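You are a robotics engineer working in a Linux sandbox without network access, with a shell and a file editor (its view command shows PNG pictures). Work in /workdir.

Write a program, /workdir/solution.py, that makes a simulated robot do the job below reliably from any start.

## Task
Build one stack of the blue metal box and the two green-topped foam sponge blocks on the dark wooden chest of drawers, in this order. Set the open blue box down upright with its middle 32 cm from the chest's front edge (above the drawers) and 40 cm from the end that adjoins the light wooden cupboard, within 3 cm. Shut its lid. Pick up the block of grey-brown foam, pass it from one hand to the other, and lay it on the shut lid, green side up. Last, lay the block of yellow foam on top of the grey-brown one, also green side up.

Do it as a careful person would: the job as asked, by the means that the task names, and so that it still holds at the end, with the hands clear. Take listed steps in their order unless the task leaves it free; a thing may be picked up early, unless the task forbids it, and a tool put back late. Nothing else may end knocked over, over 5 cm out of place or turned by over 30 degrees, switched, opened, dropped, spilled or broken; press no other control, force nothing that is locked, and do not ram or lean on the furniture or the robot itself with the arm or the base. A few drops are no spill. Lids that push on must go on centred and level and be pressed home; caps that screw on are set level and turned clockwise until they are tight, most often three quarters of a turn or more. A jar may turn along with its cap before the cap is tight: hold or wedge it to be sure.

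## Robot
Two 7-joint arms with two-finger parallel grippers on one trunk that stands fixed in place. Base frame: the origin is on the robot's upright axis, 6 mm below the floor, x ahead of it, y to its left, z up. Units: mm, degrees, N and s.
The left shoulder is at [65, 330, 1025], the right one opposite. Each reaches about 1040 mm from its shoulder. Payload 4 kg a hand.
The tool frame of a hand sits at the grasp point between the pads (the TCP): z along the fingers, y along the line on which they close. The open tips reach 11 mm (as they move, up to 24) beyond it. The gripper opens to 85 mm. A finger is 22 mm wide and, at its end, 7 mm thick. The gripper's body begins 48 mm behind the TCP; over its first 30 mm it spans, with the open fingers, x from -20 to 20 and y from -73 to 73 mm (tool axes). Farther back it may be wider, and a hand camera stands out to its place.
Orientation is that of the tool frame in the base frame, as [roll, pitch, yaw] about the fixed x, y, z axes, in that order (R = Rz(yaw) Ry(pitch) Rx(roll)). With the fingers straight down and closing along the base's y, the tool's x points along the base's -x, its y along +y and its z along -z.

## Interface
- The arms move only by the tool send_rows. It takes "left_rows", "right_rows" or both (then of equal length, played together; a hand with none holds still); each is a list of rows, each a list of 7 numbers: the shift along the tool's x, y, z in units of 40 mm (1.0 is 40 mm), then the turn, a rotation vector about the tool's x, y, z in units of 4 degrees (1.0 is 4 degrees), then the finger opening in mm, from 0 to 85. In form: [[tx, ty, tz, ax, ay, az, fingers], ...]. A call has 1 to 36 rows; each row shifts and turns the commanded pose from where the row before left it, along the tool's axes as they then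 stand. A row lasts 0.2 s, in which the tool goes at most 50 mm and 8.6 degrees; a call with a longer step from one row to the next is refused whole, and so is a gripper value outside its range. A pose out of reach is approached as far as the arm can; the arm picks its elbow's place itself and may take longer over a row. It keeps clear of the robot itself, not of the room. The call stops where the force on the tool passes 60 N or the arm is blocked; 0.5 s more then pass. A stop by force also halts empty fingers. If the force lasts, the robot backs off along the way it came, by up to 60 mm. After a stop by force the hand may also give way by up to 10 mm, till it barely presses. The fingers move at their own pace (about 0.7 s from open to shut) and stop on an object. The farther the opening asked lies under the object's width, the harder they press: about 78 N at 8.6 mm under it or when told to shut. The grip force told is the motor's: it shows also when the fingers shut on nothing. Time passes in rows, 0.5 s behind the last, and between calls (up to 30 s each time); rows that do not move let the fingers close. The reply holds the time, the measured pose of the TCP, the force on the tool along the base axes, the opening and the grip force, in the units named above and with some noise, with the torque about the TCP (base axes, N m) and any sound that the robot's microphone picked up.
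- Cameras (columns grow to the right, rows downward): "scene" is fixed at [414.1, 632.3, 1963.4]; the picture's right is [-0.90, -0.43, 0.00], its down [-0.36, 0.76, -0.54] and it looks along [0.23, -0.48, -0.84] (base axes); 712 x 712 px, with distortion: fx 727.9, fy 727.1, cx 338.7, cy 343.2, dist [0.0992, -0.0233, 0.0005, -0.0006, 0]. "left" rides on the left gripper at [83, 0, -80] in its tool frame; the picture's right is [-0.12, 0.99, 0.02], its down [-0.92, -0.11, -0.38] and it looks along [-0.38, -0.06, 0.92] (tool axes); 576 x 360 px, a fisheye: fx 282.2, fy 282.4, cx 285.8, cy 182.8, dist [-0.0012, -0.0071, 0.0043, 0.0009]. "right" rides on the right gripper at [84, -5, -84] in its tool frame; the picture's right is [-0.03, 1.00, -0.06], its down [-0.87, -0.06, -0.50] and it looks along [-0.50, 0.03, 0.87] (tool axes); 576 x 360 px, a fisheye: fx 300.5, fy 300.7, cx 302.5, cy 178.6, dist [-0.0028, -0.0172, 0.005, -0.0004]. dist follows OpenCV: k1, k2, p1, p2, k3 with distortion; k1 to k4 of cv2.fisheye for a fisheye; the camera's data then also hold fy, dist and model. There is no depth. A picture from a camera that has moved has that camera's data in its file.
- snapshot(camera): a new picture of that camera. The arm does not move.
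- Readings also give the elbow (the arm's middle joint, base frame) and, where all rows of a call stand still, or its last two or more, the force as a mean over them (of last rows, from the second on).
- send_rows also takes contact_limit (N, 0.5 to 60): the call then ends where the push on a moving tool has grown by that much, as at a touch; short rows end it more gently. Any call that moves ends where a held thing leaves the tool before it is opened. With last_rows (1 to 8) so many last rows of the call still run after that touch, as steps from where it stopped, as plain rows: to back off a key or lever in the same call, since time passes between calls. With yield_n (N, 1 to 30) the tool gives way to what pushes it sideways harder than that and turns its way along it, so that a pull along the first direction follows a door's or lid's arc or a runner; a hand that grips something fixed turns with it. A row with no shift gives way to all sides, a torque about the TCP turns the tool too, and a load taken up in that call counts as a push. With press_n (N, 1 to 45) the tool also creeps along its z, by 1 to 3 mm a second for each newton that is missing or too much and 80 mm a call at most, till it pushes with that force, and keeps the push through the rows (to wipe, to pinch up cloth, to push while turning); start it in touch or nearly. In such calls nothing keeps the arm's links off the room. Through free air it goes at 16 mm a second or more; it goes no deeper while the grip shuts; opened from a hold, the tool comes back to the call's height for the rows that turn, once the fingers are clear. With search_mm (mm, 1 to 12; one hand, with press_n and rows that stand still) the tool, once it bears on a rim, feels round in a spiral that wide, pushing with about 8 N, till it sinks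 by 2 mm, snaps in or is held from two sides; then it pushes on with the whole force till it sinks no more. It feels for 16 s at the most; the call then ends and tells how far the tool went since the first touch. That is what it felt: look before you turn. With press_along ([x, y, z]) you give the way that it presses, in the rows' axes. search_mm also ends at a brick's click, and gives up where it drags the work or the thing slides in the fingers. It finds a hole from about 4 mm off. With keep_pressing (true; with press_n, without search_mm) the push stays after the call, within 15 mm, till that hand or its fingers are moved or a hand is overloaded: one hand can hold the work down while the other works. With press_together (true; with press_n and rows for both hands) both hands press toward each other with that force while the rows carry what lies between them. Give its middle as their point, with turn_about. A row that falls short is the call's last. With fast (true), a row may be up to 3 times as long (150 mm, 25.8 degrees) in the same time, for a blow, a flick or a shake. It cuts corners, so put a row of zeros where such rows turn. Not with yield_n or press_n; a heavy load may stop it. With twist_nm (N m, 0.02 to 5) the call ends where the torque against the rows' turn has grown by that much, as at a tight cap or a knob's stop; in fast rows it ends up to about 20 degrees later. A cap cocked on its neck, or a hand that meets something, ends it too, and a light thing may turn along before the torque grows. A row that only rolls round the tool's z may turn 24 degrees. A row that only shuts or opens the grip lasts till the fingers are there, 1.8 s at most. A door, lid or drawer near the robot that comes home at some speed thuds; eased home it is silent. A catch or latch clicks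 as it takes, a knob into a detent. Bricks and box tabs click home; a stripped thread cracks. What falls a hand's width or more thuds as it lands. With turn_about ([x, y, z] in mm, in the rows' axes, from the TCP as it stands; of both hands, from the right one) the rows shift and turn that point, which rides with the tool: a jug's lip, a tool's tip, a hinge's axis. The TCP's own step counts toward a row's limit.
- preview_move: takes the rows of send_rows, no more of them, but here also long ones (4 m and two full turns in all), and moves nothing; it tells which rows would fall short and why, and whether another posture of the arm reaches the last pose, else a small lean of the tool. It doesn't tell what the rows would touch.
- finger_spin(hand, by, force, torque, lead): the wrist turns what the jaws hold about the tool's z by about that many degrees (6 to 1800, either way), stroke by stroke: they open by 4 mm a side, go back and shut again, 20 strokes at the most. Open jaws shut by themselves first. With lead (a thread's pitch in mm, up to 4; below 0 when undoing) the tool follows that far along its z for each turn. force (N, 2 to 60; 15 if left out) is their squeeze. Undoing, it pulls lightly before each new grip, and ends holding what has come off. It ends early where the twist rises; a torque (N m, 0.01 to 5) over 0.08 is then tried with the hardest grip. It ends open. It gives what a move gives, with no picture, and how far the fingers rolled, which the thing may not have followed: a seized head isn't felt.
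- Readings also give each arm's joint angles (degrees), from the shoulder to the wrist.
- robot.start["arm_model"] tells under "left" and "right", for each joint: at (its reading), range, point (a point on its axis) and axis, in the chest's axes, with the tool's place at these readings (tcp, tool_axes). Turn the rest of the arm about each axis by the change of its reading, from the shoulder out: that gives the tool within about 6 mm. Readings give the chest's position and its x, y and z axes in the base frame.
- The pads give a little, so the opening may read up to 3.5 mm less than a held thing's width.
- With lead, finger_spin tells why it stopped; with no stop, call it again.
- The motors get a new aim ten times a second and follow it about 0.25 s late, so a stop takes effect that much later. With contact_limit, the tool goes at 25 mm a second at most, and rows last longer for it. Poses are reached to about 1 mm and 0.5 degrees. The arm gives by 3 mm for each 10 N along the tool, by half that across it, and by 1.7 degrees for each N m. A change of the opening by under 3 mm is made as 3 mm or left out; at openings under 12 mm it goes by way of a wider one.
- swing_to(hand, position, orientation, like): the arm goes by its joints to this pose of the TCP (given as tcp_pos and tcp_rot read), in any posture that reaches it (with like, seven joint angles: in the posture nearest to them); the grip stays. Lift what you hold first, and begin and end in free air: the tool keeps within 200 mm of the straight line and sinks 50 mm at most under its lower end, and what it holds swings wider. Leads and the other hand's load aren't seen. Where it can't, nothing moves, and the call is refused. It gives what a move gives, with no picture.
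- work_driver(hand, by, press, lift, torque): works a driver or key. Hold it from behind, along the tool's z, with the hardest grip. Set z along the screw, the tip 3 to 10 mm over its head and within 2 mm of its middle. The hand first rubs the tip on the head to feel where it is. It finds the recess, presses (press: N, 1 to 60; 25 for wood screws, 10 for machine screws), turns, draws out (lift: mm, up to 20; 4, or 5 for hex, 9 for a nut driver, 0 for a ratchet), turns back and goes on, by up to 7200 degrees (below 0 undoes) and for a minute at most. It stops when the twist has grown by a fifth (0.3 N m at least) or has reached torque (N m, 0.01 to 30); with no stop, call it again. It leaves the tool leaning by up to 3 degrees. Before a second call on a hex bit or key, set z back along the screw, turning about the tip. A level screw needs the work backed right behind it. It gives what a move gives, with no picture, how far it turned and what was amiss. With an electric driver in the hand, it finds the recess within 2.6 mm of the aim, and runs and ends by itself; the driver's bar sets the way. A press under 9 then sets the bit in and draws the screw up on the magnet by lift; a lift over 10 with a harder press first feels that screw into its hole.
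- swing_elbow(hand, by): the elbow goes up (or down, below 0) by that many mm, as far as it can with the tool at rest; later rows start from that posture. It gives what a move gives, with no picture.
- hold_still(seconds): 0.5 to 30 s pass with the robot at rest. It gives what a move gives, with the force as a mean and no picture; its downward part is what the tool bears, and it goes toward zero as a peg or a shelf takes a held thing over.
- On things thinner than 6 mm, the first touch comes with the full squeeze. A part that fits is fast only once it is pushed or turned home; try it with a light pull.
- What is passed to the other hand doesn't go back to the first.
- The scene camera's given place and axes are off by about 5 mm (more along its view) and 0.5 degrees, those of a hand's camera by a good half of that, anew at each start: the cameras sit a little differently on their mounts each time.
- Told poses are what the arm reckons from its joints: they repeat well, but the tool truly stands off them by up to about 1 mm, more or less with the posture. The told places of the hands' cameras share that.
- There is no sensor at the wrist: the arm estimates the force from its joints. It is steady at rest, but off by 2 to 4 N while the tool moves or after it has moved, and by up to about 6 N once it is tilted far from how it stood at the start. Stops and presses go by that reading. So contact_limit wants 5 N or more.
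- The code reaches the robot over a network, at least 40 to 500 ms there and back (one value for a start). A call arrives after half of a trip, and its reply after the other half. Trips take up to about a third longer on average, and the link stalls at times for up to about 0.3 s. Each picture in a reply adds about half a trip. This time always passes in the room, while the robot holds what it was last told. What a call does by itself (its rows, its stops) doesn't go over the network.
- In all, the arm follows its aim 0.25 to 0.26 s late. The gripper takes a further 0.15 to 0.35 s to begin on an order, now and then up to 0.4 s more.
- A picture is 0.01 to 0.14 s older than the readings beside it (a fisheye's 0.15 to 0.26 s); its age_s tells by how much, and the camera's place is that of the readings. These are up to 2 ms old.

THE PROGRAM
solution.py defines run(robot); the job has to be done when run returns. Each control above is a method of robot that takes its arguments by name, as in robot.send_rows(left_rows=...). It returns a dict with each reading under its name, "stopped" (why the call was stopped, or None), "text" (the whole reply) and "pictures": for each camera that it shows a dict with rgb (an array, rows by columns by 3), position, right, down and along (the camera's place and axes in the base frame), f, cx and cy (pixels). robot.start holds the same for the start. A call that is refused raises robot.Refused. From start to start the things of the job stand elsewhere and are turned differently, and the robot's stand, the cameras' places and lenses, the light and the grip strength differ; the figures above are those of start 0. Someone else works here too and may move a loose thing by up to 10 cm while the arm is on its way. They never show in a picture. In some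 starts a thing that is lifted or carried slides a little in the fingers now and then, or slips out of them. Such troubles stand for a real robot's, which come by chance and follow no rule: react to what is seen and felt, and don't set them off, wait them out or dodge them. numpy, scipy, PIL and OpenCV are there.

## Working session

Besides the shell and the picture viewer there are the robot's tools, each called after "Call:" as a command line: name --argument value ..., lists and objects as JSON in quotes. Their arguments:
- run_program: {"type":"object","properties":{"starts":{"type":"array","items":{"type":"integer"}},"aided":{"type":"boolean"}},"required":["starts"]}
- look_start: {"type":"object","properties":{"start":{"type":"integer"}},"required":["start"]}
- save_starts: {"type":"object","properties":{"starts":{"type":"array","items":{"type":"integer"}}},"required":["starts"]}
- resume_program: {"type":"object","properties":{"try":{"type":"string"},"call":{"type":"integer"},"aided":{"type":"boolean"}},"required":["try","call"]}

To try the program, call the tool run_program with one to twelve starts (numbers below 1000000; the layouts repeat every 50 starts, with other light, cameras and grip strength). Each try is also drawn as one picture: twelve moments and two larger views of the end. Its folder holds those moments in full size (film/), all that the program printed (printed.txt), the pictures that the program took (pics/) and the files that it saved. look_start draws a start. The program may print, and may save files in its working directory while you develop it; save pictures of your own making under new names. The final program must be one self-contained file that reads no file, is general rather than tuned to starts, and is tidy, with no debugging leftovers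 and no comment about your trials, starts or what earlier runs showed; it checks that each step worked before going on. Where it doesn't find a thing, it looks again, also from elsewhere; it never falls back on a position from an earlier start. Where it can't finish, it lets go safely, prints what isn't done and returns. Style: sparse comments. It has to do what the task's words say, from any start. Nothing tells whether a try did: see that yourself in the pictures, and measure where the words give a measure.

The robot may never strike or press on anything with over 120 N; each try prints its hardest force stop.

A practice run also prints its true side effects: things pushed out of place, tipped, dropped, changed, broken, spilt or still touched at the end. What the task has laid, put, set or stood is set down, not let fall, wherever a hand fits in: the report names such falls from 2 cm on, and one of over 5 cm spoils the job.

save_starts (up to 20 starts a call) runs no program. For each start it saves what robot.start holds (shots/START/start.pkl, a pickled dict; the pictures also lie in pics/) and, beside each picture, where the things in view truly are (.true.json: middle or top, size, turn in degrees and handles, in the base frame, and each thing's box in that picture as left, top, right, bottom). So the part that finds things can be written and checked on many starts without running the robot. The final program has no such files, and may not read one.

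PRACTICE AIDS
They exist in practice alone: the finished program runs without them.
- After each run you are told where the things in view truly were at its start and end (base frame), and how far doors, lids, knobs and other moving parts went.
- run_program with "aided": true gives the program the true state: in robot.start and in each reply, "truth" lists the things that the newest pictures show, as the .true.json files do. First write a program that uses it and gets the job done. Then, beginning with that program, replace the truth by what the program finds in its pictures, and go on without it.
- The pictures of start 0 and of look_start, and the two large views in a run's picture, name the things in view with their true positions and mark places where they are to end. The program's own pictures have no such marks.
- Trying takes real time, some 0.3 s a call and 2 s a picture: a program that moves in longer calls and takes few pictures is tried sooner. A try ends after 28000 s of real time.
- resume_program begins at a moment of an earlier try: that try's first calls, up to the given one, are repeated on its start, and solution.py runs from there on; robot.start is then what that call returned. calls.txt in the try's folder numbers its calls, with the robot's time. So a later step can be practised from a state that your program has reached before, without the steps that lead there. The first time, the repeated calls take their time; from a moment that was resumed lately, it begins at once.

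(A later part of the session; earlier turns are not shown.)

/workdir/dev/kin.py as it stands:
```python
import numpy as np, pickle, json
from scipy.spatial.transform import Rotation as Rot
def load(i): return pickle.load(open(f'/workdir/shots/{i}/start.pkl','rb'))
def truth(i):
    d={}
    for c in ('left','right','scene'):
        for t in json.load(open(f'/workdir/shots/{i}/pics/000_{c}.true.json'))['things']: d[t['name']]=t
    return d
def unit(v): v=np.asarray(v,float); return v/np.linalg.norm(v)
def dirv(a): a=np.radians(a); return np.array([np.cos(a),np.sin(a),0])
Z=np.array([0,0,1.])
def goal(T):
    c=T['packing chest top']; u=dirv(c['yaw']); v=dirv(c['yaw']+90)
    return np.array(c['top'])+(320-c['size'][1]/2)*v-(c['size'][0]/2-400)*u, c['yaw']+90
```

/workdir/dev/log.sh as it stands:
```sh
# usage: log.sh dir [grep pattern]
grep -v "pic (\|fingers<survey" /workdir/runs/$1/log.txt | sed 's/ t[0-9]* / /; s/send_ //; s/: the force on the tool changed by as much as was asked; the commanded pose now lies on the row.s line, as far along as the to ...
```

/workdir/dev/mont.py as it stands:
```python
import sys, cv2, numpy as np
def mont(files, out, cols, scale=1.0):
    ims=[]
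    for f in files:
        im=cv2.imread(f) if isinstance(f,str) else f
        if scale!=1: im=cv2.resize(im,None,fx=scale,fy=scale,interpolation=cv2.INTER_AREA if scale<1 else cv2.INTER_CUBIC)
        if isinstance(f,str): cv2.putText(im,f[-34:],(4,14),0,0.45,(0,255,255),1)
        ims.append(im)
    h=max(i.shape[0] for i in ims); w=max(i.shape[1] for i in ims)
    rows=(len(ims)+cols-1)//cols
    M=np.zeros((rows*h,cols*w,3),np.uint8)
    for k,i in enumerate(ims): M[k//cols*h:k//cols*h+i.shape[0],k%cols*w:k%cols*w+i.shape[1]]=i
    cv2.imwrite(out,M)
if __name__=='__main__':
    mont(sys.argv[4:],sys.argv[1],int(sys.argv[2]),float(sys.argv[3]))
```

```bash
cd /workdir && sh dev/log.sh 013_start3 | sed -n 10,75p
```

```text
[18] call<press | r [823. -39.9 888.7] F[-2 -2 7] w0.0 g20.4 q[ 15 55 -13 64 23 23 -16]
felt top -8.483265834828444 862.6465418285966
[19] call<feel_top | r [ 713.1 -40. 1161.3] F[2 1 1] w0.0 g20.9 q[ 35 25 5 74 30 37 -42]
sponge [ 71.3 -54.3 22.1] 5.614221252469179 [-0. 0.1 1. ] 0.7371534619686589 6
sponge [ 81.3 -552.1 20.1] 3.6411595914440795 [ 0. -0. 1.] 0.1971903768113417 5
survey: box err 251.5 angle 105.7 left 4 | goal [-4.8 1.6 -0.4] box [-6.3 0.3 -0.3] true off [-69.5 241.8] lid 105.0 g [-2 1 0] y [ 1 -4 0]
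[20] call<fingers | l [ 647.6 402.2 1168.9] F[1 2 1] w44.6 g0.0 q[ 54 17 81 96 -43 39 36] | r [ 713.2 -39.8 1161.1] F[2 1 1] w43.9 g0.2 q[ 35 25 5 74 30 37 -42]
[21] swing call<approach | l [ 617.4 371.1 1153. ] F[1 1 0] w44.6 g0.1 q[ -9 7 0 93 -12 41 8]
[22] swing call<approach | r [ 646.2 136.8 1152.4] F[ 1 -1 0] w43.9 g0.0 q[ 52 35 2 59 39 51 -65]
[24] call<approach | l [785.7 391.6 961.5] F[1 2 0] w44.6 g0.0 q[-10 38 -3 82 -16 21 15] | r [752.7 151.4 965.6] F[1 1 1] w43.9 g0.1 q[ 46 54 4 56 44 34 -72]
box again 0.8957284675615212 [ 7.6 -1.5 0.2] 112.11947431221667
[28] call<carry_box | l [816. 393.4 946. ] F[0 2 0] w44.6 g0.0 q[ -9 43 -2 76 -16 22 14] | r [783.8 150.1 948.7] F[0 0 1] w43.9 g0.0 q[ 43 59 2 49 42 35 -68]
[29] call<carry_box | l [826.6 393.8 902.9] F[0 1 1] w44.6 g0.0 q[-10 47 -4 76 -16 18 15] | r [793.6 152. 906. ] F[ 0 -2 1] w43.9 g0.1 q[ 43 63 5 49 42 32 -71]
[30] call<fingers | l [826.5 394.5 903.1] F[1 4 1] w2.6 g33.4 q[-10 47 -3 76 -16 18 15] | r [793.7 151.8 906.1] F[ 0 -2 0] w2.6 g33.3 q[ 43 63 5 48 43 32 -71]
[31] call<carry_box | l [825.8 393.8 918.3] F[ 2 3 -5] w2.6 g33.1 q[ -9 46 -3 75 -16 20 14] | r [793.4 151.2 921.3] F[ 0 -3 -6] w2.6 g33.0 q[ 42 62 3 47 41 34 -68]
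[32] call<carry_box | l [913.8 163.7 918.6] F[ 1 5 -4] w2.6 g33.5 q[ 20 61 21 44 -13 37 -19] | r [893.3 -80.7 918.4] F[ 1 -2 -6] w2.6 g33.2 q[ 14 57 -11 59 40 18 -45]
[33] call<carry_box | l [915.2 164.1 910.5] F[0 5 2] w2.6 g33.4 q[ 21 62 20 45 -13 35 -18] | r [894.3 -80.4 907.7] F[-1 -4 -4] w2.6 g33.8 q[ 15 58 -8 60 40 15 -47]
[34] call<fingers | l [914.9 164. 910.8] F[1 1 1] w43.9 g0.0 q[ 21 62 21 44 -13 36 -19] | r [893.8 -78.3 906.7] F[0 0 0] w43.9 g0.0 q[ 15 58 -8 60 40 15 -47]
[35] call<carry_box | l [878.4 159.1 962.4] F[1 1 0] w43.9 g0.2 q[ 23 54 21 53 -12 36 -19] | r [858.4 -83.2 965.9] F[0 0 0] w43.9 g0.0 q[ 15 49 -9 67 39 17 -47]
[36] call<withdraw | l [ 647.3 132.3 1152.1] F[0 2 1] w43.9 g0.0 q[ 49 18 32 82 6 45 -34] | r [ 676.1 -107.2 1153.3] F[ 0 -1 -1] w43.9 g0.0 q[ 10 17 -18 88 33 30 -44]
[37] swing call<withdraw | r [ 490.3 -249.4 1243.5] F[2 0 1] w43.9 g0.1 q[ 28 -19 0 116 49 33 -57]
[38] swing call<withdraw | l [ 479.7 239.6 1244.5] F[2 2 0] w43.9 g0.0 q[ 29 -19 0 112 41 39 -51]
[39] call<fingers | l [ 480.1 239.4 1244.2] F[2 1 0] w84.8 g0.1 q[ 29 -19 0 112 41 39 -51] | r [ 490.2 -249.4 1243.6] F[2 0 1] w85.1 g0.0 q[ 28 -19 0 116 49 33 -57]
box 0.8590558174489309 108.79715156577127
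sponge [ 79. -554.8 18.2] 1.6840851433981925 [0. 0. 1.] 0.2072443049257502 2
sponge [ 68.9 -56. 17.3] 0.81121131117402 [-0. -0. 1.] 0.7745073757609847 2
survey: box err 5.1 angle 108.8 left 3 | goal [-4.8 1.6 -0.4] box [-7.5 -0.5 -0.3] true off [-2.4 0.8] lid 105.0 g [-4 -2 0] y [-2 -6 0]
[43] call<fingers | l [ 480.1 239.3 1244.2] F[2 1 0] w28.1 g0.0 q[ 29 -19 0 112 41 39 -51]
[44] swing call<approach | l [ 653.8 77. 1152.8] F[2 1 1] w28.1 g0.2 q[ 42 19 2 106 -74 -40 -37]
[46] call<approach | l [ 933.4 111.9 1099.9] F[0 2 2] w28.1 g0.1 q[ 23 50 5 60 -87 -18 -15]
box again 0.7105263157894737 [5.7 7. 0.7] 102.75744168822314
[49] call<lower_lid | l [ 977.6 118.7 1086.8] F[1 1 0] w28.1 g0.0 q[ 17 57 -4 46 -101 -21 8]
[50] call<lower_lid | l [ 999.8 121. 1081.6] F[1 2 1] w28.1 g0.1 q[ 15 62 -10 38 -106 -23 17]
[51] call<lower_lid STOP stopped in row 11 (left hand) touch | l [ 997.5 120.5 1071.8] F[2 1 3] w28.4 g0.7 q[ 16 61 -7 40 -103 -21 12]
felt [-0.7 -0.1 0.7]
[52] call<lower_lid | l [ 906.3 108.4 1076.2] F[-2 2 9] w29.0 g3.4 q[ 16 50 -16 55 -111 -33 19]
end [ 2.7 -0.7 -1. ]
[53] call<lower_lid | l [ 906.9 108.4 1075.4] F[1 1 1] w38.0 g0.0 q[ 15 50 -18 53 -113 -35 23]
[54] call<lower_lid | l [ 870.2 103.9 1049.7] F[0 2 1] w38.0 g0.0 q[ 16 49 -19 58 -114 -40 21]
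[55] call<lower_lid | l [826.8 98.8 968.5] F[0 1 2] w66.0 g0.0 q[ 22 48 -8 74 -99 -32 -5]
[56] call<lower_lid | l [792.3 95. 962.6] F[1 2 1] w66.0 g0.1 q[ 26 45 -5 82 -95 -31 -14]
[57] call<lower_lid | l [764. 90.7 962.9] F[0 2 0] w66.0 g0.1 q[ 28 42 -4 87 -92 -32 -18]
[58] call<withdraw | l [ 652.5 77.9 1152.6] F[0 2 0] w66.0 g0.1 q[ 28 20 -16 87 -117 -49 9]
[59] swing call<withdraw | l [ 479.3 239.1 1244.3] F[0 1 0] w66.0 g0.2 q[ 28 -19 -1 112 41 39 -50]
[60] call<fingers | l [ 480.3 240.5 1243.7] F[0 1 1] w84.8 g0.2 q[ 28 -18 -1 112 41 39 -50] | r [ 490.2 -249.4 1243.6] F[0 1 1] w85.1 g0.1 q[ 28 -19 0 116 48 33 -56]
box 0.8494047619047619 72.11042255945333
sponge [ 78.9 -555.1 18.1] 1.5929572472242626 [0. 0. 1.] 0.20799394271861804 2
sponge [ 68.4 -56.6 17.8] 1.2825107413864316 [-0. 0. 1.] 0.7720529323954635 2
survey: box err 3.3 angle 72.1 left 3 | goal [-4.8 1.6 -0.4] box [-5. 2.6 -0.3] true off [-2.4 0.8] lid 73.6 g [-4 -2 0] y [-2 -6 0]
[64] call<fingers | l [ 480.3 240.5 1243.8] F[0 1 1] w0.0 g21.6 q[ 28 -18 -1 112 41 39 -50]
[65] swing call<approach | l [ 660. 20. 1152.1] F[2 3 0] w0.0 g22.2 q[ 33 19 0 83 25 31 -32]
PREVIEW left hand would fall short: row 1, 2, 3 (row 1: joint 4 at its end (1 is at the shoulder); short by 51.0 mm and 0.0 degrees; another posture of the arm reaches the last pose)
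Setback: the way planned is out of reach
[67] swing call<withdraw | l [ 479.7 240.2 1244.1] F[1 0 0] w0.0 g21.8 q[ 28 -18 -1 112 40 39 -50]
[68] call<fingers | l [ 480. 239.9 1243.9] F[1 0 0] w85.1 g0.1 q[ 28 -18 -1 112 40 39 -50] | r [ 490.2 -249.4 1243.6] F[1 0 1] w85.1 g0.1 q[ 28 -19 0 116 48 33 -56]
box 0.8697478991596639 72.17834995305819
sponge [ 78.9 -555. 18.1] 1.6292189130685983 [0. 0. 1.] 0.2076593092162615 2
sponge [ 68.3 -56.5 17.8] 1.3254578439480156 [-0. 0. 1.] 0.7744961899817854 2
survey: box err 3.3 angle 72.2 left 3 | goal [-4.8 1.6 -0.4] box [-5. 2.7 -0.3] true off [-2.4 0.8] lid 73.6 g [-4 -2 0] y [-2 -6 0]
[72] call<fingers | l [ 480. 239.9 1243.9] F[1 1 0] w0.0 g27.8 q[ 28 -18 -1 112 40 39 -50]
[73] swing call<approach | l [ 660.5 20.4 1152.7] F[0 3 1] w0.0 g28.4 q[ 33 19 0 84 25 31 -33]
PREVIEW left hand would fall short: row 1, 2, 3 (row 1: joint 4 at its end (1 is at the shoulder); short by 51.0 mm and 0.0 degrees; another posture of the arm reaches the last pose)
Setback: the way planned is out of reach
[75] swing call<withdraw | l [ 479.4 240. 1244.1] F[1 2 1] w0.0 g28.2 q[ 29 -19 -1 112 41 39 -50]
[76] call<fingers | l [ 479.8 239.8 1243.9] F[1 2 0] w84.8 g0.0 q[ 28 -18 -1 112 41 39 -50] | r [ 490.2 -249.4 1243.6] F[1 0 2] w85.1 g0.0 q[ 28 -19 0 116 48 33 -56]
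box 0.8572033898305085 72.2735963409573
```

```bash
cd /workdir && sh dev/log.sh 013_start4 | sed -n 28,90p
```

```text
[35] call<carry_box | l [817.6 -15.3 962.4] F[ 2 -2 0] w44.0 g0.2 q[ 35 51 13 60 8 26 -35] | r [ 799.8 -260.8 958.8] F[-1 1 1] w44.0 g0.1 q[ 0 40 -11 79 23 22 -30]
[36] call<withdraw | l [ 583.2 3.7 1148.2] F[ 2 -1 2] w44.0 g0.0 q[ 60 16 24 87 22 40 -50] | r [ 564. -245.6 1149.2] F[0 1 0] w44.0 g0.1 q[ -4 1 -18 100 11 40 -26]
[37] swing call<withdraw | l [ 389.9 211.2 1242.7] F[ 2 -2 -1] w44.0 g0.1 q[ 56 -24 -1 113 50 64 -69]
[38] swing call<withdraw | r [ 400.2 -293.2 1245. ] F[-1 2 -1] w44.0 g0.1 q[ 27 -34 0 121 37 41 -44]
[39] call<fingers | l [ 390.1 210.7 1242.6] F[ 2 -1 0] w85.2 g0.1 q[ 56 -24 -1 113 50 64 -69] | r [ 400.4 -293.3 1244.7] F[-2 1 -1] w85.2 g0.1 q[ 27 -34 0 120 37 41 -44]
box 0.8521739130434782 108.63035753241545
sponge [ 77.6 -79. 17.9] 1.3632818622545528 [0. 0. 1.] 0.6457317037198411 2
sponge [ 34.6 -462.4 19. ] 2.4939481050446375 [-0. -0. 1.] 0.21909051794196252 2
survey: box err 8.5 angle 108.6 left 3 | goal [-5.4 8.8 -1.4] box [-8.8 1.3 -1.4] true off [-5. 8.6] lid 105.0 g [-3 -2 -1] y [-3 1 -1]
[43] call<fingers | r [ 400.4 -293.3 1244.7] F[-2 1 -1] w27.9 g0.0 q[ 27 -34 0 120 37 41 -44]
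[44] swing call<approach | r [ 570.5 -181.8 1149.3] F[-1 5 0] w27.9 g0.1 q[ 36 5 -2 126 -69 -43 -43]
[46] call<approach | r [ 847.8 -202.3 1097.9] F[-2 2 -1] w27.9 g0.1 q[ 21 37 6 87 -54 -22 -48]
box again 0.7763157894736842 [ 8.3 -1.4 0.3] 107.69063666352882
[49] call<lower_lid | r [ 909.4 -206. 1081.2] F[-2 2 0] w27.9 g0.1 q[ 20 45 10 74 -59 -17 -44]
[50] call<lower_lid | r [ 933.1 -209.1 1075.2] F[-2 2 0] w27.9 g0.0 q[ 20 48 12 68 -63 -14 -42]
[51] call<lower_lid STOP stopped in row 8 (right hand) touch | r [ 929.6 -209. 1065.8] F[-1 2 1] w27.9 g0.2 q[ 18 48 9 70 -58 -16 -45]
felt [ 0.4 -0.5 1.8]
[52] call<lower_lid | r [ 824.5 -200.5 1072.7] F[-4 3 12] w29.1 g4.8 q[ 23 35 11 84 -105 -13 1]
end [5. 0.4 0.4]
[53] call<lower_lid | r [ 825. -202.2 1069.7] F[-4 3 -1] w38.4 g0.8 q[ 21 35 7 83 -108 -15 5]
[54] call<lower_lid | r [ 785. -197.1 1047.9] F[-1 1 -3] w38.1 g1.3 q[ 18 32 1 88 -113 -19 11]
[55] call<lower_lid | r [ 741.5 -194.9 966.7] F[-1 3 0] w66.3 g1.0 q[ 26 34 9 102 -62 -17 -46]
[56] call<lower_lid heard: click | r [ 707.6 -192.4 960.5] F[-1 2 -1] w66.3 g0.1 q[ 25 32 5 108 -58 -22 -52]
[57] call<lower_lid | r [ 678.7 -190.8 959.1] F[0 2 0] w66.3 g0.1 q[ 26 30 4 113 -56 -25 -54]
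[58] call<withdraw | r [ 570.4 -182.8 1149.9] F[-2 3 1] w66.0 g0.0 q[ 41 2 8 110 -121 -34 13]
[59] swing call<withdraw | r [ 400.3 -293.3 1244.5] F[-1 3 0] w66.3 g0.0 q[ 26 -34 0 121 37 41 -43]
[60] call<fingers | l [ 390.1 210.9 1242.6] F[ 0 -3 1] w85.2 g0.0 q[ 56 -24 -1 113 50 64 -69] | r [ 400.5 -293.2 1244.6] F[-1 3 0] w85.2 g0.0 q[ 26 -34 0 121 37 41 -43]
box 0.9523118159481796 0.3657891503217788
sponge [ 77.5 -79. 18. ] 1.455393153248906 [0. 0. 1.] 0.6504628381447407 2
sponge [ 34.4 -462.4 19.1] 2.61321563440913 [-0. -0. 1.] 0.22152872248316408 2
survey: box err 4.2 angle 0.4 left 2 | goal [-5.4 8.8 -1.4] box [ 2.8 2.9 -1.5] true off [-5. 8.6] lid -0.0 g [-3 -2 -1] y [-3 1 -1]
choice ((0.24036758895154928), ('grey', 'right', 180, True)) (array([ 0.3, 0. , -0.9]), 167.36581541711337, 85.7)
[64] swing_to call<approach REFUSED it found no way there; nothing moved {'hand': 'right', 'position': [506.7116469301318, -197.54137213600694, 1149.5519337955413], 'orientation': [180.0, 20.000000000000004, -1
Setback: it found no way there; nothing moved
[65] call<fingers | l [ 390.1 210.9 1242.6] F[ 0 -3 1] w85.2 g0.1 q[ 56 -24 -1 113 50 64 -69] | r [ 400.5 -293.2 1244.6] F[-1 3 0] w85.2 g0.1 q[ 26 -34 0 121 37 41 -43]
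box 0.9564440473531383 0.49883516309292286
sponge [ 77.8 -79. 17.7] 1.2098314789249116 [0. 0. 1.] 0.6434316840849762 2
sponge [ 34.4 -462.4 19.2] 2.697214225146354 [-0. -0. 1.] 0.21840357505589794 2
survey: box err 4.1 angle 0.5 left 2 | goal [-5.4 8.8 -1.4] box [ 2.6 2.9 -1.5] true off [-5. 8.6] lid -0.0 g [-3 -2 -1] y [-3 1 -1]
choice ((0.3306242708396578), ('grey', 'right', 0, True)) (array([ 0.3, 0. , -0.9]), -12.611525649894132, 85.7)
[69] swing call<approach | r [ 488.2 -170.4 1149.4] F[-2 2 1] w85.2 g0.0 q[-12 14 -54 81 27 79 125]
PREVIEW right hand would fall short: row 10, 11, 12 (row 10: joint 7 at its end (1 is at the shoulder); short by 19.0 mm and 6.0 degrees; another posture of the arm reaches the last pose)
Setback: the way planned is out of reach
[71] swing call<withdraw | r [ 401. -292.9 1244.8] F[-1 3 0] w85.2 g0.1 q[ 26 -34 0 121 37 41 -44]
[72] call<fingers | l [ 390.1 210.9 1242.6] F[ 0 -2 0] w85.2 g0.1 q[ 56 -24 -1 113 50 64 -68] | r [ 401. -292.8 1244.8] F[-1 3 0] w85.2 g0.1 q[ 26 -34 0 121 37 41 -44]
box 0.9523118159481796 0.6092307318985066
sponge [ 77.6 -79.1 17.9] 1.3603855884132372 [0. 0. 1.] 0.6502058740508129 2
sponge [ 34.7 -462.2 19. ] 2.5263987644165127 [-0. -0. 1.] 0.21795141463068327 2
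survey: box err 3.3 angle 0.6 left 2 | goal [-5.4 8.8 -1.4] box [ 1.7 2.8 -1.4] true off [-5. 8.6] lid -0.0 g [-2 -1 -1] y [-3 1 -1]
choice ((0.4915613997669972), ('grey', 'right', 180, True)) (array([ 0.3, 0. , -0.9]), 167.48533398346336, 85.7)
[76] swing_to call<approach REFUSED it found no way there; nothing moved {'hand': 'right', 'position': [507.0643595213743, -197.33841613606924, 1149.5519337955413], 'orientation': [180.0, 20.000000000000004, -1
Setback: it found no way there; nothing moved
[77] call<fingers | l [ 390.1 210.9 1242.6] F[ 0 -2 0] w85.2 g0.1 q[ 56 -24 -1 113 50 64 -68] | r [ 401. -292.8 1244.8] F[-1 3 0] w85.2 g0.1 q[ 26 -34 0 121 37 41 -44]
box 0.9564440473531383 0.4582836042890509
sponge [ 77.7 -79.1 17.8] 1.310747282381044 [0. 0. 1.] 0.6447746735377474 2
sponge [ 34.7 -462.3 19.1] 2.55338533056522 [-0. -0. 1.] 0.21734849344932347 2
survey: box err 2.7 angle 0.5 left 2 | goal [-5.4 8.8 -1.4] box [ 1.3 2.3 -1.4] true off [-5. 8.6] lid -0.0 g [-3 -2 -1] y [-3 1 -1]
choice ((0.5800619302460843), ('grey', 'right', 0, True)) (array([ 0.3, 0. , -0.9]), -12.647666932392212, 85.7)
[81] swing call<approach | r [ 488.7 -170.4 1148.9] F[0 2 0] w85.2 g0.1 q[-11 13 -52 81 26 78 126]
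PREVIEW right hand would fall short: row 10, 11, 12 (row 10: joint 7 at its end (1 is at the shoulder); short by 19.0 mm and 6.0 degrees; another posture of the arm reaches the last pose)
Setback: the way planned is out of reach
Not done: the grey-brown sponge isn't passed over and laid on the lid; the yellow sponge isn't laid on the grey-brown one.
```

```bash
cd /workdir && cat dev/t4.py && cat dev/ds.py | head -70 && grep REFUSED runs/013_start4/log.txt | head -1 && python3 -c "
import pickle,glob
s=pickle.load(open('shots/4/start.pkl','rb'))
for j in s['arm_model']['right']['joints'] if 'joints' in s['arm_model']['right'] else s['arm_model']['right']: print(j)
"
```

```text
# offline planning check with the truth
from ds import *
from kin import load,truth
import io,contextlib
class R: Refused=ValueError
class Stop(Exception): pass
for i in range(35):
    T=truth(i); R.start=load(i); j=Job(R); j.chest=true_chest(T); j.box=true_box(T); t0=time.time()
    if 'sponge' not in T or 'grimy old sponge' not in T: continue
    j.sponges={'grey':true_sponge(T,'grimy old sponge'),'yellow':true_sponge(T,'sponge')}
    out=[i]
    def cb(grips,target): out.append('box '+' '.join(f"{h[0]}{np.degrees(np.arcsin(g.z[0])):.0f}/{g.p[0]:.0f}" for h,g in grips.items())+f" cl{clearance(hand_balls(j.box.frame@grips['left'],44),j.chest.blocks()):.0f}")
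    j.carry_box=cb; j.place_box(); j.box.frame=j.chest.goal
    c,g=min(((posture(h,LidGrip(j.box,h,s).stages())[0]+s/100,(h[0],s)) for h,s in product(SIDE,(0,6,12,18)))); out.append(f'lid {g[0]}{g[1]} {c:.2f}')
    j.box.angle=0
    def f(name,hand,grip,start,target):
        out.append(f"{name[0]}:{hand[0]} t{np.degrees(np.arcsin(grip.z[0]))*np.sign(grip.x[0]):.0f} {start.yaw:.0f}>{target.yaw:.0f} z{target.p[2]-j.chest.top:.0f}"); raise Stop
    j.fetch=f
    with contextlib.redirect_stdout(io.StringIO()):
        try: j.lay_grey()
        except Stop: pass
        except Setback as e: out.append(str(e))
        tg=[(j.box.frame@level([-20,0,j.box.shut_height+26],y),abs(y)/100) for y in range(-48,49,6)]
        c,t=min(((j.cost('grey','left',sponge_grip(60,23),[t])+p,t) for t,p in tg),key=lambda x:x[0]); out.append(f'lay {t.yaw-j.box.frame.yaw:.0f} {c:.2f}')
        j.sponges['grey'].frame=t.moved(-4*UP)
        try: j.lay_yellow()
        except Stop: pass
        except Setback as e: out.append(str(e))
    print(*out,f'{time.time()-t0:.1f}s',sep=' | ')
import sys,os,time,glob,pickle; sys.path.insert(0,'/workdir/dev')
from lib import *
from mont import mont
np.set_printoptions(precision=1,suppress=True,linewidth=200)
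def runs(pat):
    return sorted(glob.glob(f'/workdir/runs/{pat}'),key=lambda d:(d.split('/')[-1][:3],int(d.split('start')[-1])))
def data(d): return pickle.load(open(d+'/shots.pkl','rb'))
def view(s): return View(s['pic'],s['hidden'],s['tag'][1]!='scene')
def true_box(T):
    b=T['cash box']; return Box(level([*b['centre'][:2],b['foot_top_z'][0]],wrap(b['yaw']+90)),*b['size'],T['cash box lid']['now'])
def true_chest(T):
    c=T['packing chest top']; f=level(c['top'],c['yaw']+90); return Chest(f@Frame([-c['size'][1]/2,c['size'][0]/2,0]))
def true_sponge(T,n):
    c=np.array(T[n]['corners']); e=max([c[1]-c[0],c[2]-c[1]],key=lambda v:np.hypot(*v[:2])); w=min([c[1]-c[0],c[2]-c[1]],key=lambda v:np.hypot(*v[:2]))
    return Sponge(level(T[n]['centre'],bearing(e)),np.hypot(*e[:2]),np.hypot(*w[:2]))
def draw(s,v,solids=(),lines=(),mask=True,scale=1):
    im=np.ascontiguousarray(np.asarray(s['pic']['rgb'])[...,::-1]).astype(np.uint8)
    if mask: im[v.usable==0]=(im[v.usable==0]*0.6+[0,0,70]).astype(np.uint8)
    if scale!=1: im=cv2.resize(im,None,fx=scale,fy=scale,interpolation=cv2.INTER_CUBIC)
    P=lambda x: ((v.project(x)+0.5)*scale-0.5)
    for so in solids:
        sg=Sighting(v,[Blob(np.array([v.frame.z]),v.frame.z,0)],so.mean(0)); h=so[cv2.convexHull(sg.flatten(so).astype(np.float32),returnPoints=False)[:,0]]
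        pts=np.vstack([np.linspace(a,b,8) for a,b in zip(h,np.roll(h,-1,0))])
        cv2.polylines(im,[(P(pts)*16).astype(np.int32)],True,(0,255,255),1,cv2.LINE_AA,4)
    for a,b in lines: cv2.polylines(im,[(P(np.linspace(a,b,30))*16).astype(np.int32)],False,(0,255,0),1,cv2.LINE_AA,4)
    return im
[64] swing_to call<approach REFUSED it found no way there; nothing moved {'hand': 'right', 'position': [506.7116469301318, -197.54137213600694, 1149.5519337955413], 'orientation': [180.0, 20.000000000000004, -12.634184582886652], 'like': [4.698916988343056, 38.407188141607506, -19.69113966873937, 37.08634082678874, 0.9930229484250376, 122.84191070960357, -34.357626435982
at
range
point
axis
slides
tcp
tool_axes
```

```bash
cd /workdir && python3 -c "
import pickle,glob
s=pickle.load(open('shots/4/start.pkl','rb'))
print(s['arm_model']['right']['range'], s['arm_model']['left']['range'])
"; grep "^\[" runs/010_start1/log.txt | grep -v "fingers<survey" | sed 's/ t[0-9]* / /; s/send_ //; s/call<//; s/F\[[^]]*\]//g; s/  */ /g' | cut -c1-170 | tail -48
```

```text
[[-175.0, 175.0], [-126.0, 126.0], [-175.0, 175.0], [2.0, 145.0], [-175.0, 175.0], [-117.0, 117.0], [-175.0, 175.0]] [[-175.0, 175.0], [-126.0, 126.0], [-175.0, 175.0], [2.0, 145.0], [-175.0, 175.0], [-117.0, 117.0], [-175.0, 175.0]]
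[50] lower_lid<shut_lid | r [ 862.4 -122.5 1063.7] w30.4 g1.4 q[ 20 48 -1 88 -27 -46 -71]
[51] fingers<lower_lid | r [ 861.9 -122.4 1063.9] w66.4 g0.3 q[ 20 48 -1 88 -27 -46 -71]
[52] lower_lid<shut_lid | r [ 854.7 -125.2 1086.9] w66.4 g2.2 q[ 21 44 -1 89 -29 -42 -68]
[53] lower_lid<shut_lid | r [ 768.1 -125.8 964.6] w66.4 g0.9 q[ 30 38 12 94 -66 -12 -41]
[54] lower_lid<shut_lid heard: click | r [ 744.4 -128.7 956.5] w66.4 g0.1 q[ 27 37 5 99 -59 -17 -47]
[55] press_lid<shut_lid | r [ 787. -126.5 992.1] w66.4 g0.0 q[ 47 43 43 90 -81 8 -37]
[56] press_lid<shut_lid | r [ 785.3 -126.8 969.7] w66.9 g0.4 q[ 32 40 17 91 -76 -8 -33]
[57] press_lid<shut_lid | r [ 788.4 -126.7 1000.4] w66.4 g0.0 q[ 28 37 10 88 -102 -11 -3]
[58] withdraw<survey | r [ 609.9 -134.1 1139.6] w66.4 g0.0 q[ 24 9 -8 105 -120 -29 16]
[59] swing withdraw<survey | r [ 386.3 -292.8 1233.7] w66.4 g0.0 q[ 14 -30 0 110 10 54 -14]
[64] press_lid<shut_lid | l [782.9 6.3 992.7] w85.1 g0.1 q[ 48 46 27 75 34 18 -156]
[65] press_lid<shut_lid STOP stopped in row 11 (left hand): the force on the tool changed by as much as was asked; the commanded pose now lies on the row's line, as far a
[66] press_lid<shut_lid | l [ 782.9 6.4 1000.9] w85.1 g0.0 q[ 50 46 30 75 30 18 -152]
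[67] withdraw<survey | l [ 605.6 0.2 1141.5] w85.1 g0.1 q[ 74 22 36 90 41 35 -160]
[68] swing withdraw<survey | l [ 376. 162.9 1235. ] w85.1 g0.1 q[ 38 -18 -20 109 45 65 -73]
[73] swing approach<fetch | r [ 529.4 -243.3 1140.7] w85.1 g0.0 q[ 69 17 80 86 -24 73 -157]
[75] approach<fetch | r [ 530.3 -243.8 1019.6] w85.1 g0.2 q[ 65 22 74 104 -33 54 -148]
[78] fetch<lay_grey | r [ 540.1 -239.9 927.4] w85.1 g0.1 q[ 54 29 62 112 -47 42 -136]
[79] fetch<lay_grey | r [ 543.5 -239.1 883.3] w85.1 g0.1 q[ 49 33 55 115 -55 36 -130]
[80] fingers<fetch | r [ 543.6 -239.8 885. ] w43.1 g6.9 q[ 49 33 55 115 -55 36 -130]
[81] carry<fetch | r [ 592.5 -171.2 938.2] w43.1 g5.0 q[ 23 40 32 78 -42 74 -70]
[82] lay_grey<work | r [ 592.5 -169.4 923.8] w43.1 g4.6 q[ 23 40 32 80 -42 72 -69]
[83] swing approach<lay_grey | l [ 585.5 -28.1 1141. ] w85.1 g0.1 q[ 10 31 0 75 -64 71 99]
[85] approach<lay_grey | l [ 585.7 -28.4 1008.2] w85.1 g0.0 q[ 8 40 -2 86 -70 63 118]
[89] lay_grey<work | l [588.3 -75.2 949.8] w85.1 g0.0 q[ 12 46 -4 86 -74 56 123]
[90] lay_grey<work | l [ 590.2 -122.7 924.1] w85.1 g0.1 q[ 17 50 -5 83 -77 52 124]
[91] fingers<lay_grey | l [ 590.7 -122.5 923.4] w42.0 g2.9 q[ 17 50 -5 83 -77 52 123]
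[92] fingers<lay_grey | r [ 592.3 -169.3 923.6] w84.7 g0.0 q[ 24 40 32 80 -42 72 -69]
[93] lay_grey<work | r [ 598. -302.8 1099. ] w84.7 g0.1 q[ 8 36 35 54 -38 102 -70]
[94] withdraw<lay_grey | r [ 598.4 -311.7 1141.7] w84.7 g0.0 q[ 4 36 34 44 -40 110 -73]
[95] swing withdraw<lay_grey | r [ 386.1 -292.2 1232.9] w84.7 g0.0 q[ 14 -30 0 110 11 53 -14]
[96] carry<lay_grey | l [790.5 -59.5 988.6] w42.0 g3.9 q[ 57 54 38 69 -150 -18 109]
[99] set_down<lay_grey | l [789.7 -60. 972.2] w42.5 g4.9 q[ 58 56 38 70 -146 -16 104]
[100] fingers<set_down | l [789.6 -60.1 974.4] w80.3 g0.1 q[ 58 56 38 70 -146 -16 104]
[101] set_down<lay_grey | l [ 775.9 -59.4 1013.7] w80.3 g0.0 q[ 57 50 33 69 -144 -22 107]
[102] withdraw<survey | l [ 607.5 -65.6 1139.9] w80.3 g0.0 q[ 79 30 40 84 -139 -36 104]
[103] swing withdraw<survey | l [ 376.3 162.9 1235.8] w80.3 g0.1 q[ 37 -19 -20 109 45 64 -72]
[108] swing approach<fetch | r [ 579.6 -45.5 1141.3] w84.7 g0.0 q[ 18 22 -1 70 -21 67 46]
[110] approach<fetch | r [ 580. -45.4 1014.4] w84.7 g0.1 q[ 15 25 -5 88 -25 46 55]
[113] fetch<lay_yellow | r [589.3 -27.4 925.7] w84.7 g0.0 q[ 15 33 -8 93 -27 33 60]
[114] fetch<lay_yellow | r [591.9 -24.8 880.1] w84.7 g0.2 q[ 14 38 -10 95 -28 27 63]
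[115] fingers<fetch | r [592.2 -25.3 883.9] w44.9 g6.6 q[ 14 37 -10 95 -28 27 62]
[116] carry<fetch | r [ 800.9 -59.6 1029. ] w44.9 g5.4 q[ 33 53 31 36 -16 66 -17]
[119] set_down<lay_yellow | r [ 801. -58.1 1002.8] w44.9 g6.1 q[ 34 53 31 41 -16 61 -16]
[120] fingers<set_down | r [ 801. -58.5 1001.2] w80.1 g0.1 q[ 34 53 31 42 -16 60 -16]
[121] set_down<lay_yellow | r [ 794.2 -60.4 1053.3] w80.1 g0.1 q[ 33 52 31 35 -16 68 -17]
[122] withdraw<survey | r [ 607.7 -67.1 1141.4] w80.1 g0.1 q[ 56 24 38 70 -3 62 -23]
[123] swing withdraw<survey | r [ 386.2 -292.7 1233. ] w80.1 g0.1 q[ 14 -29 0 110 11 54 -14]
```

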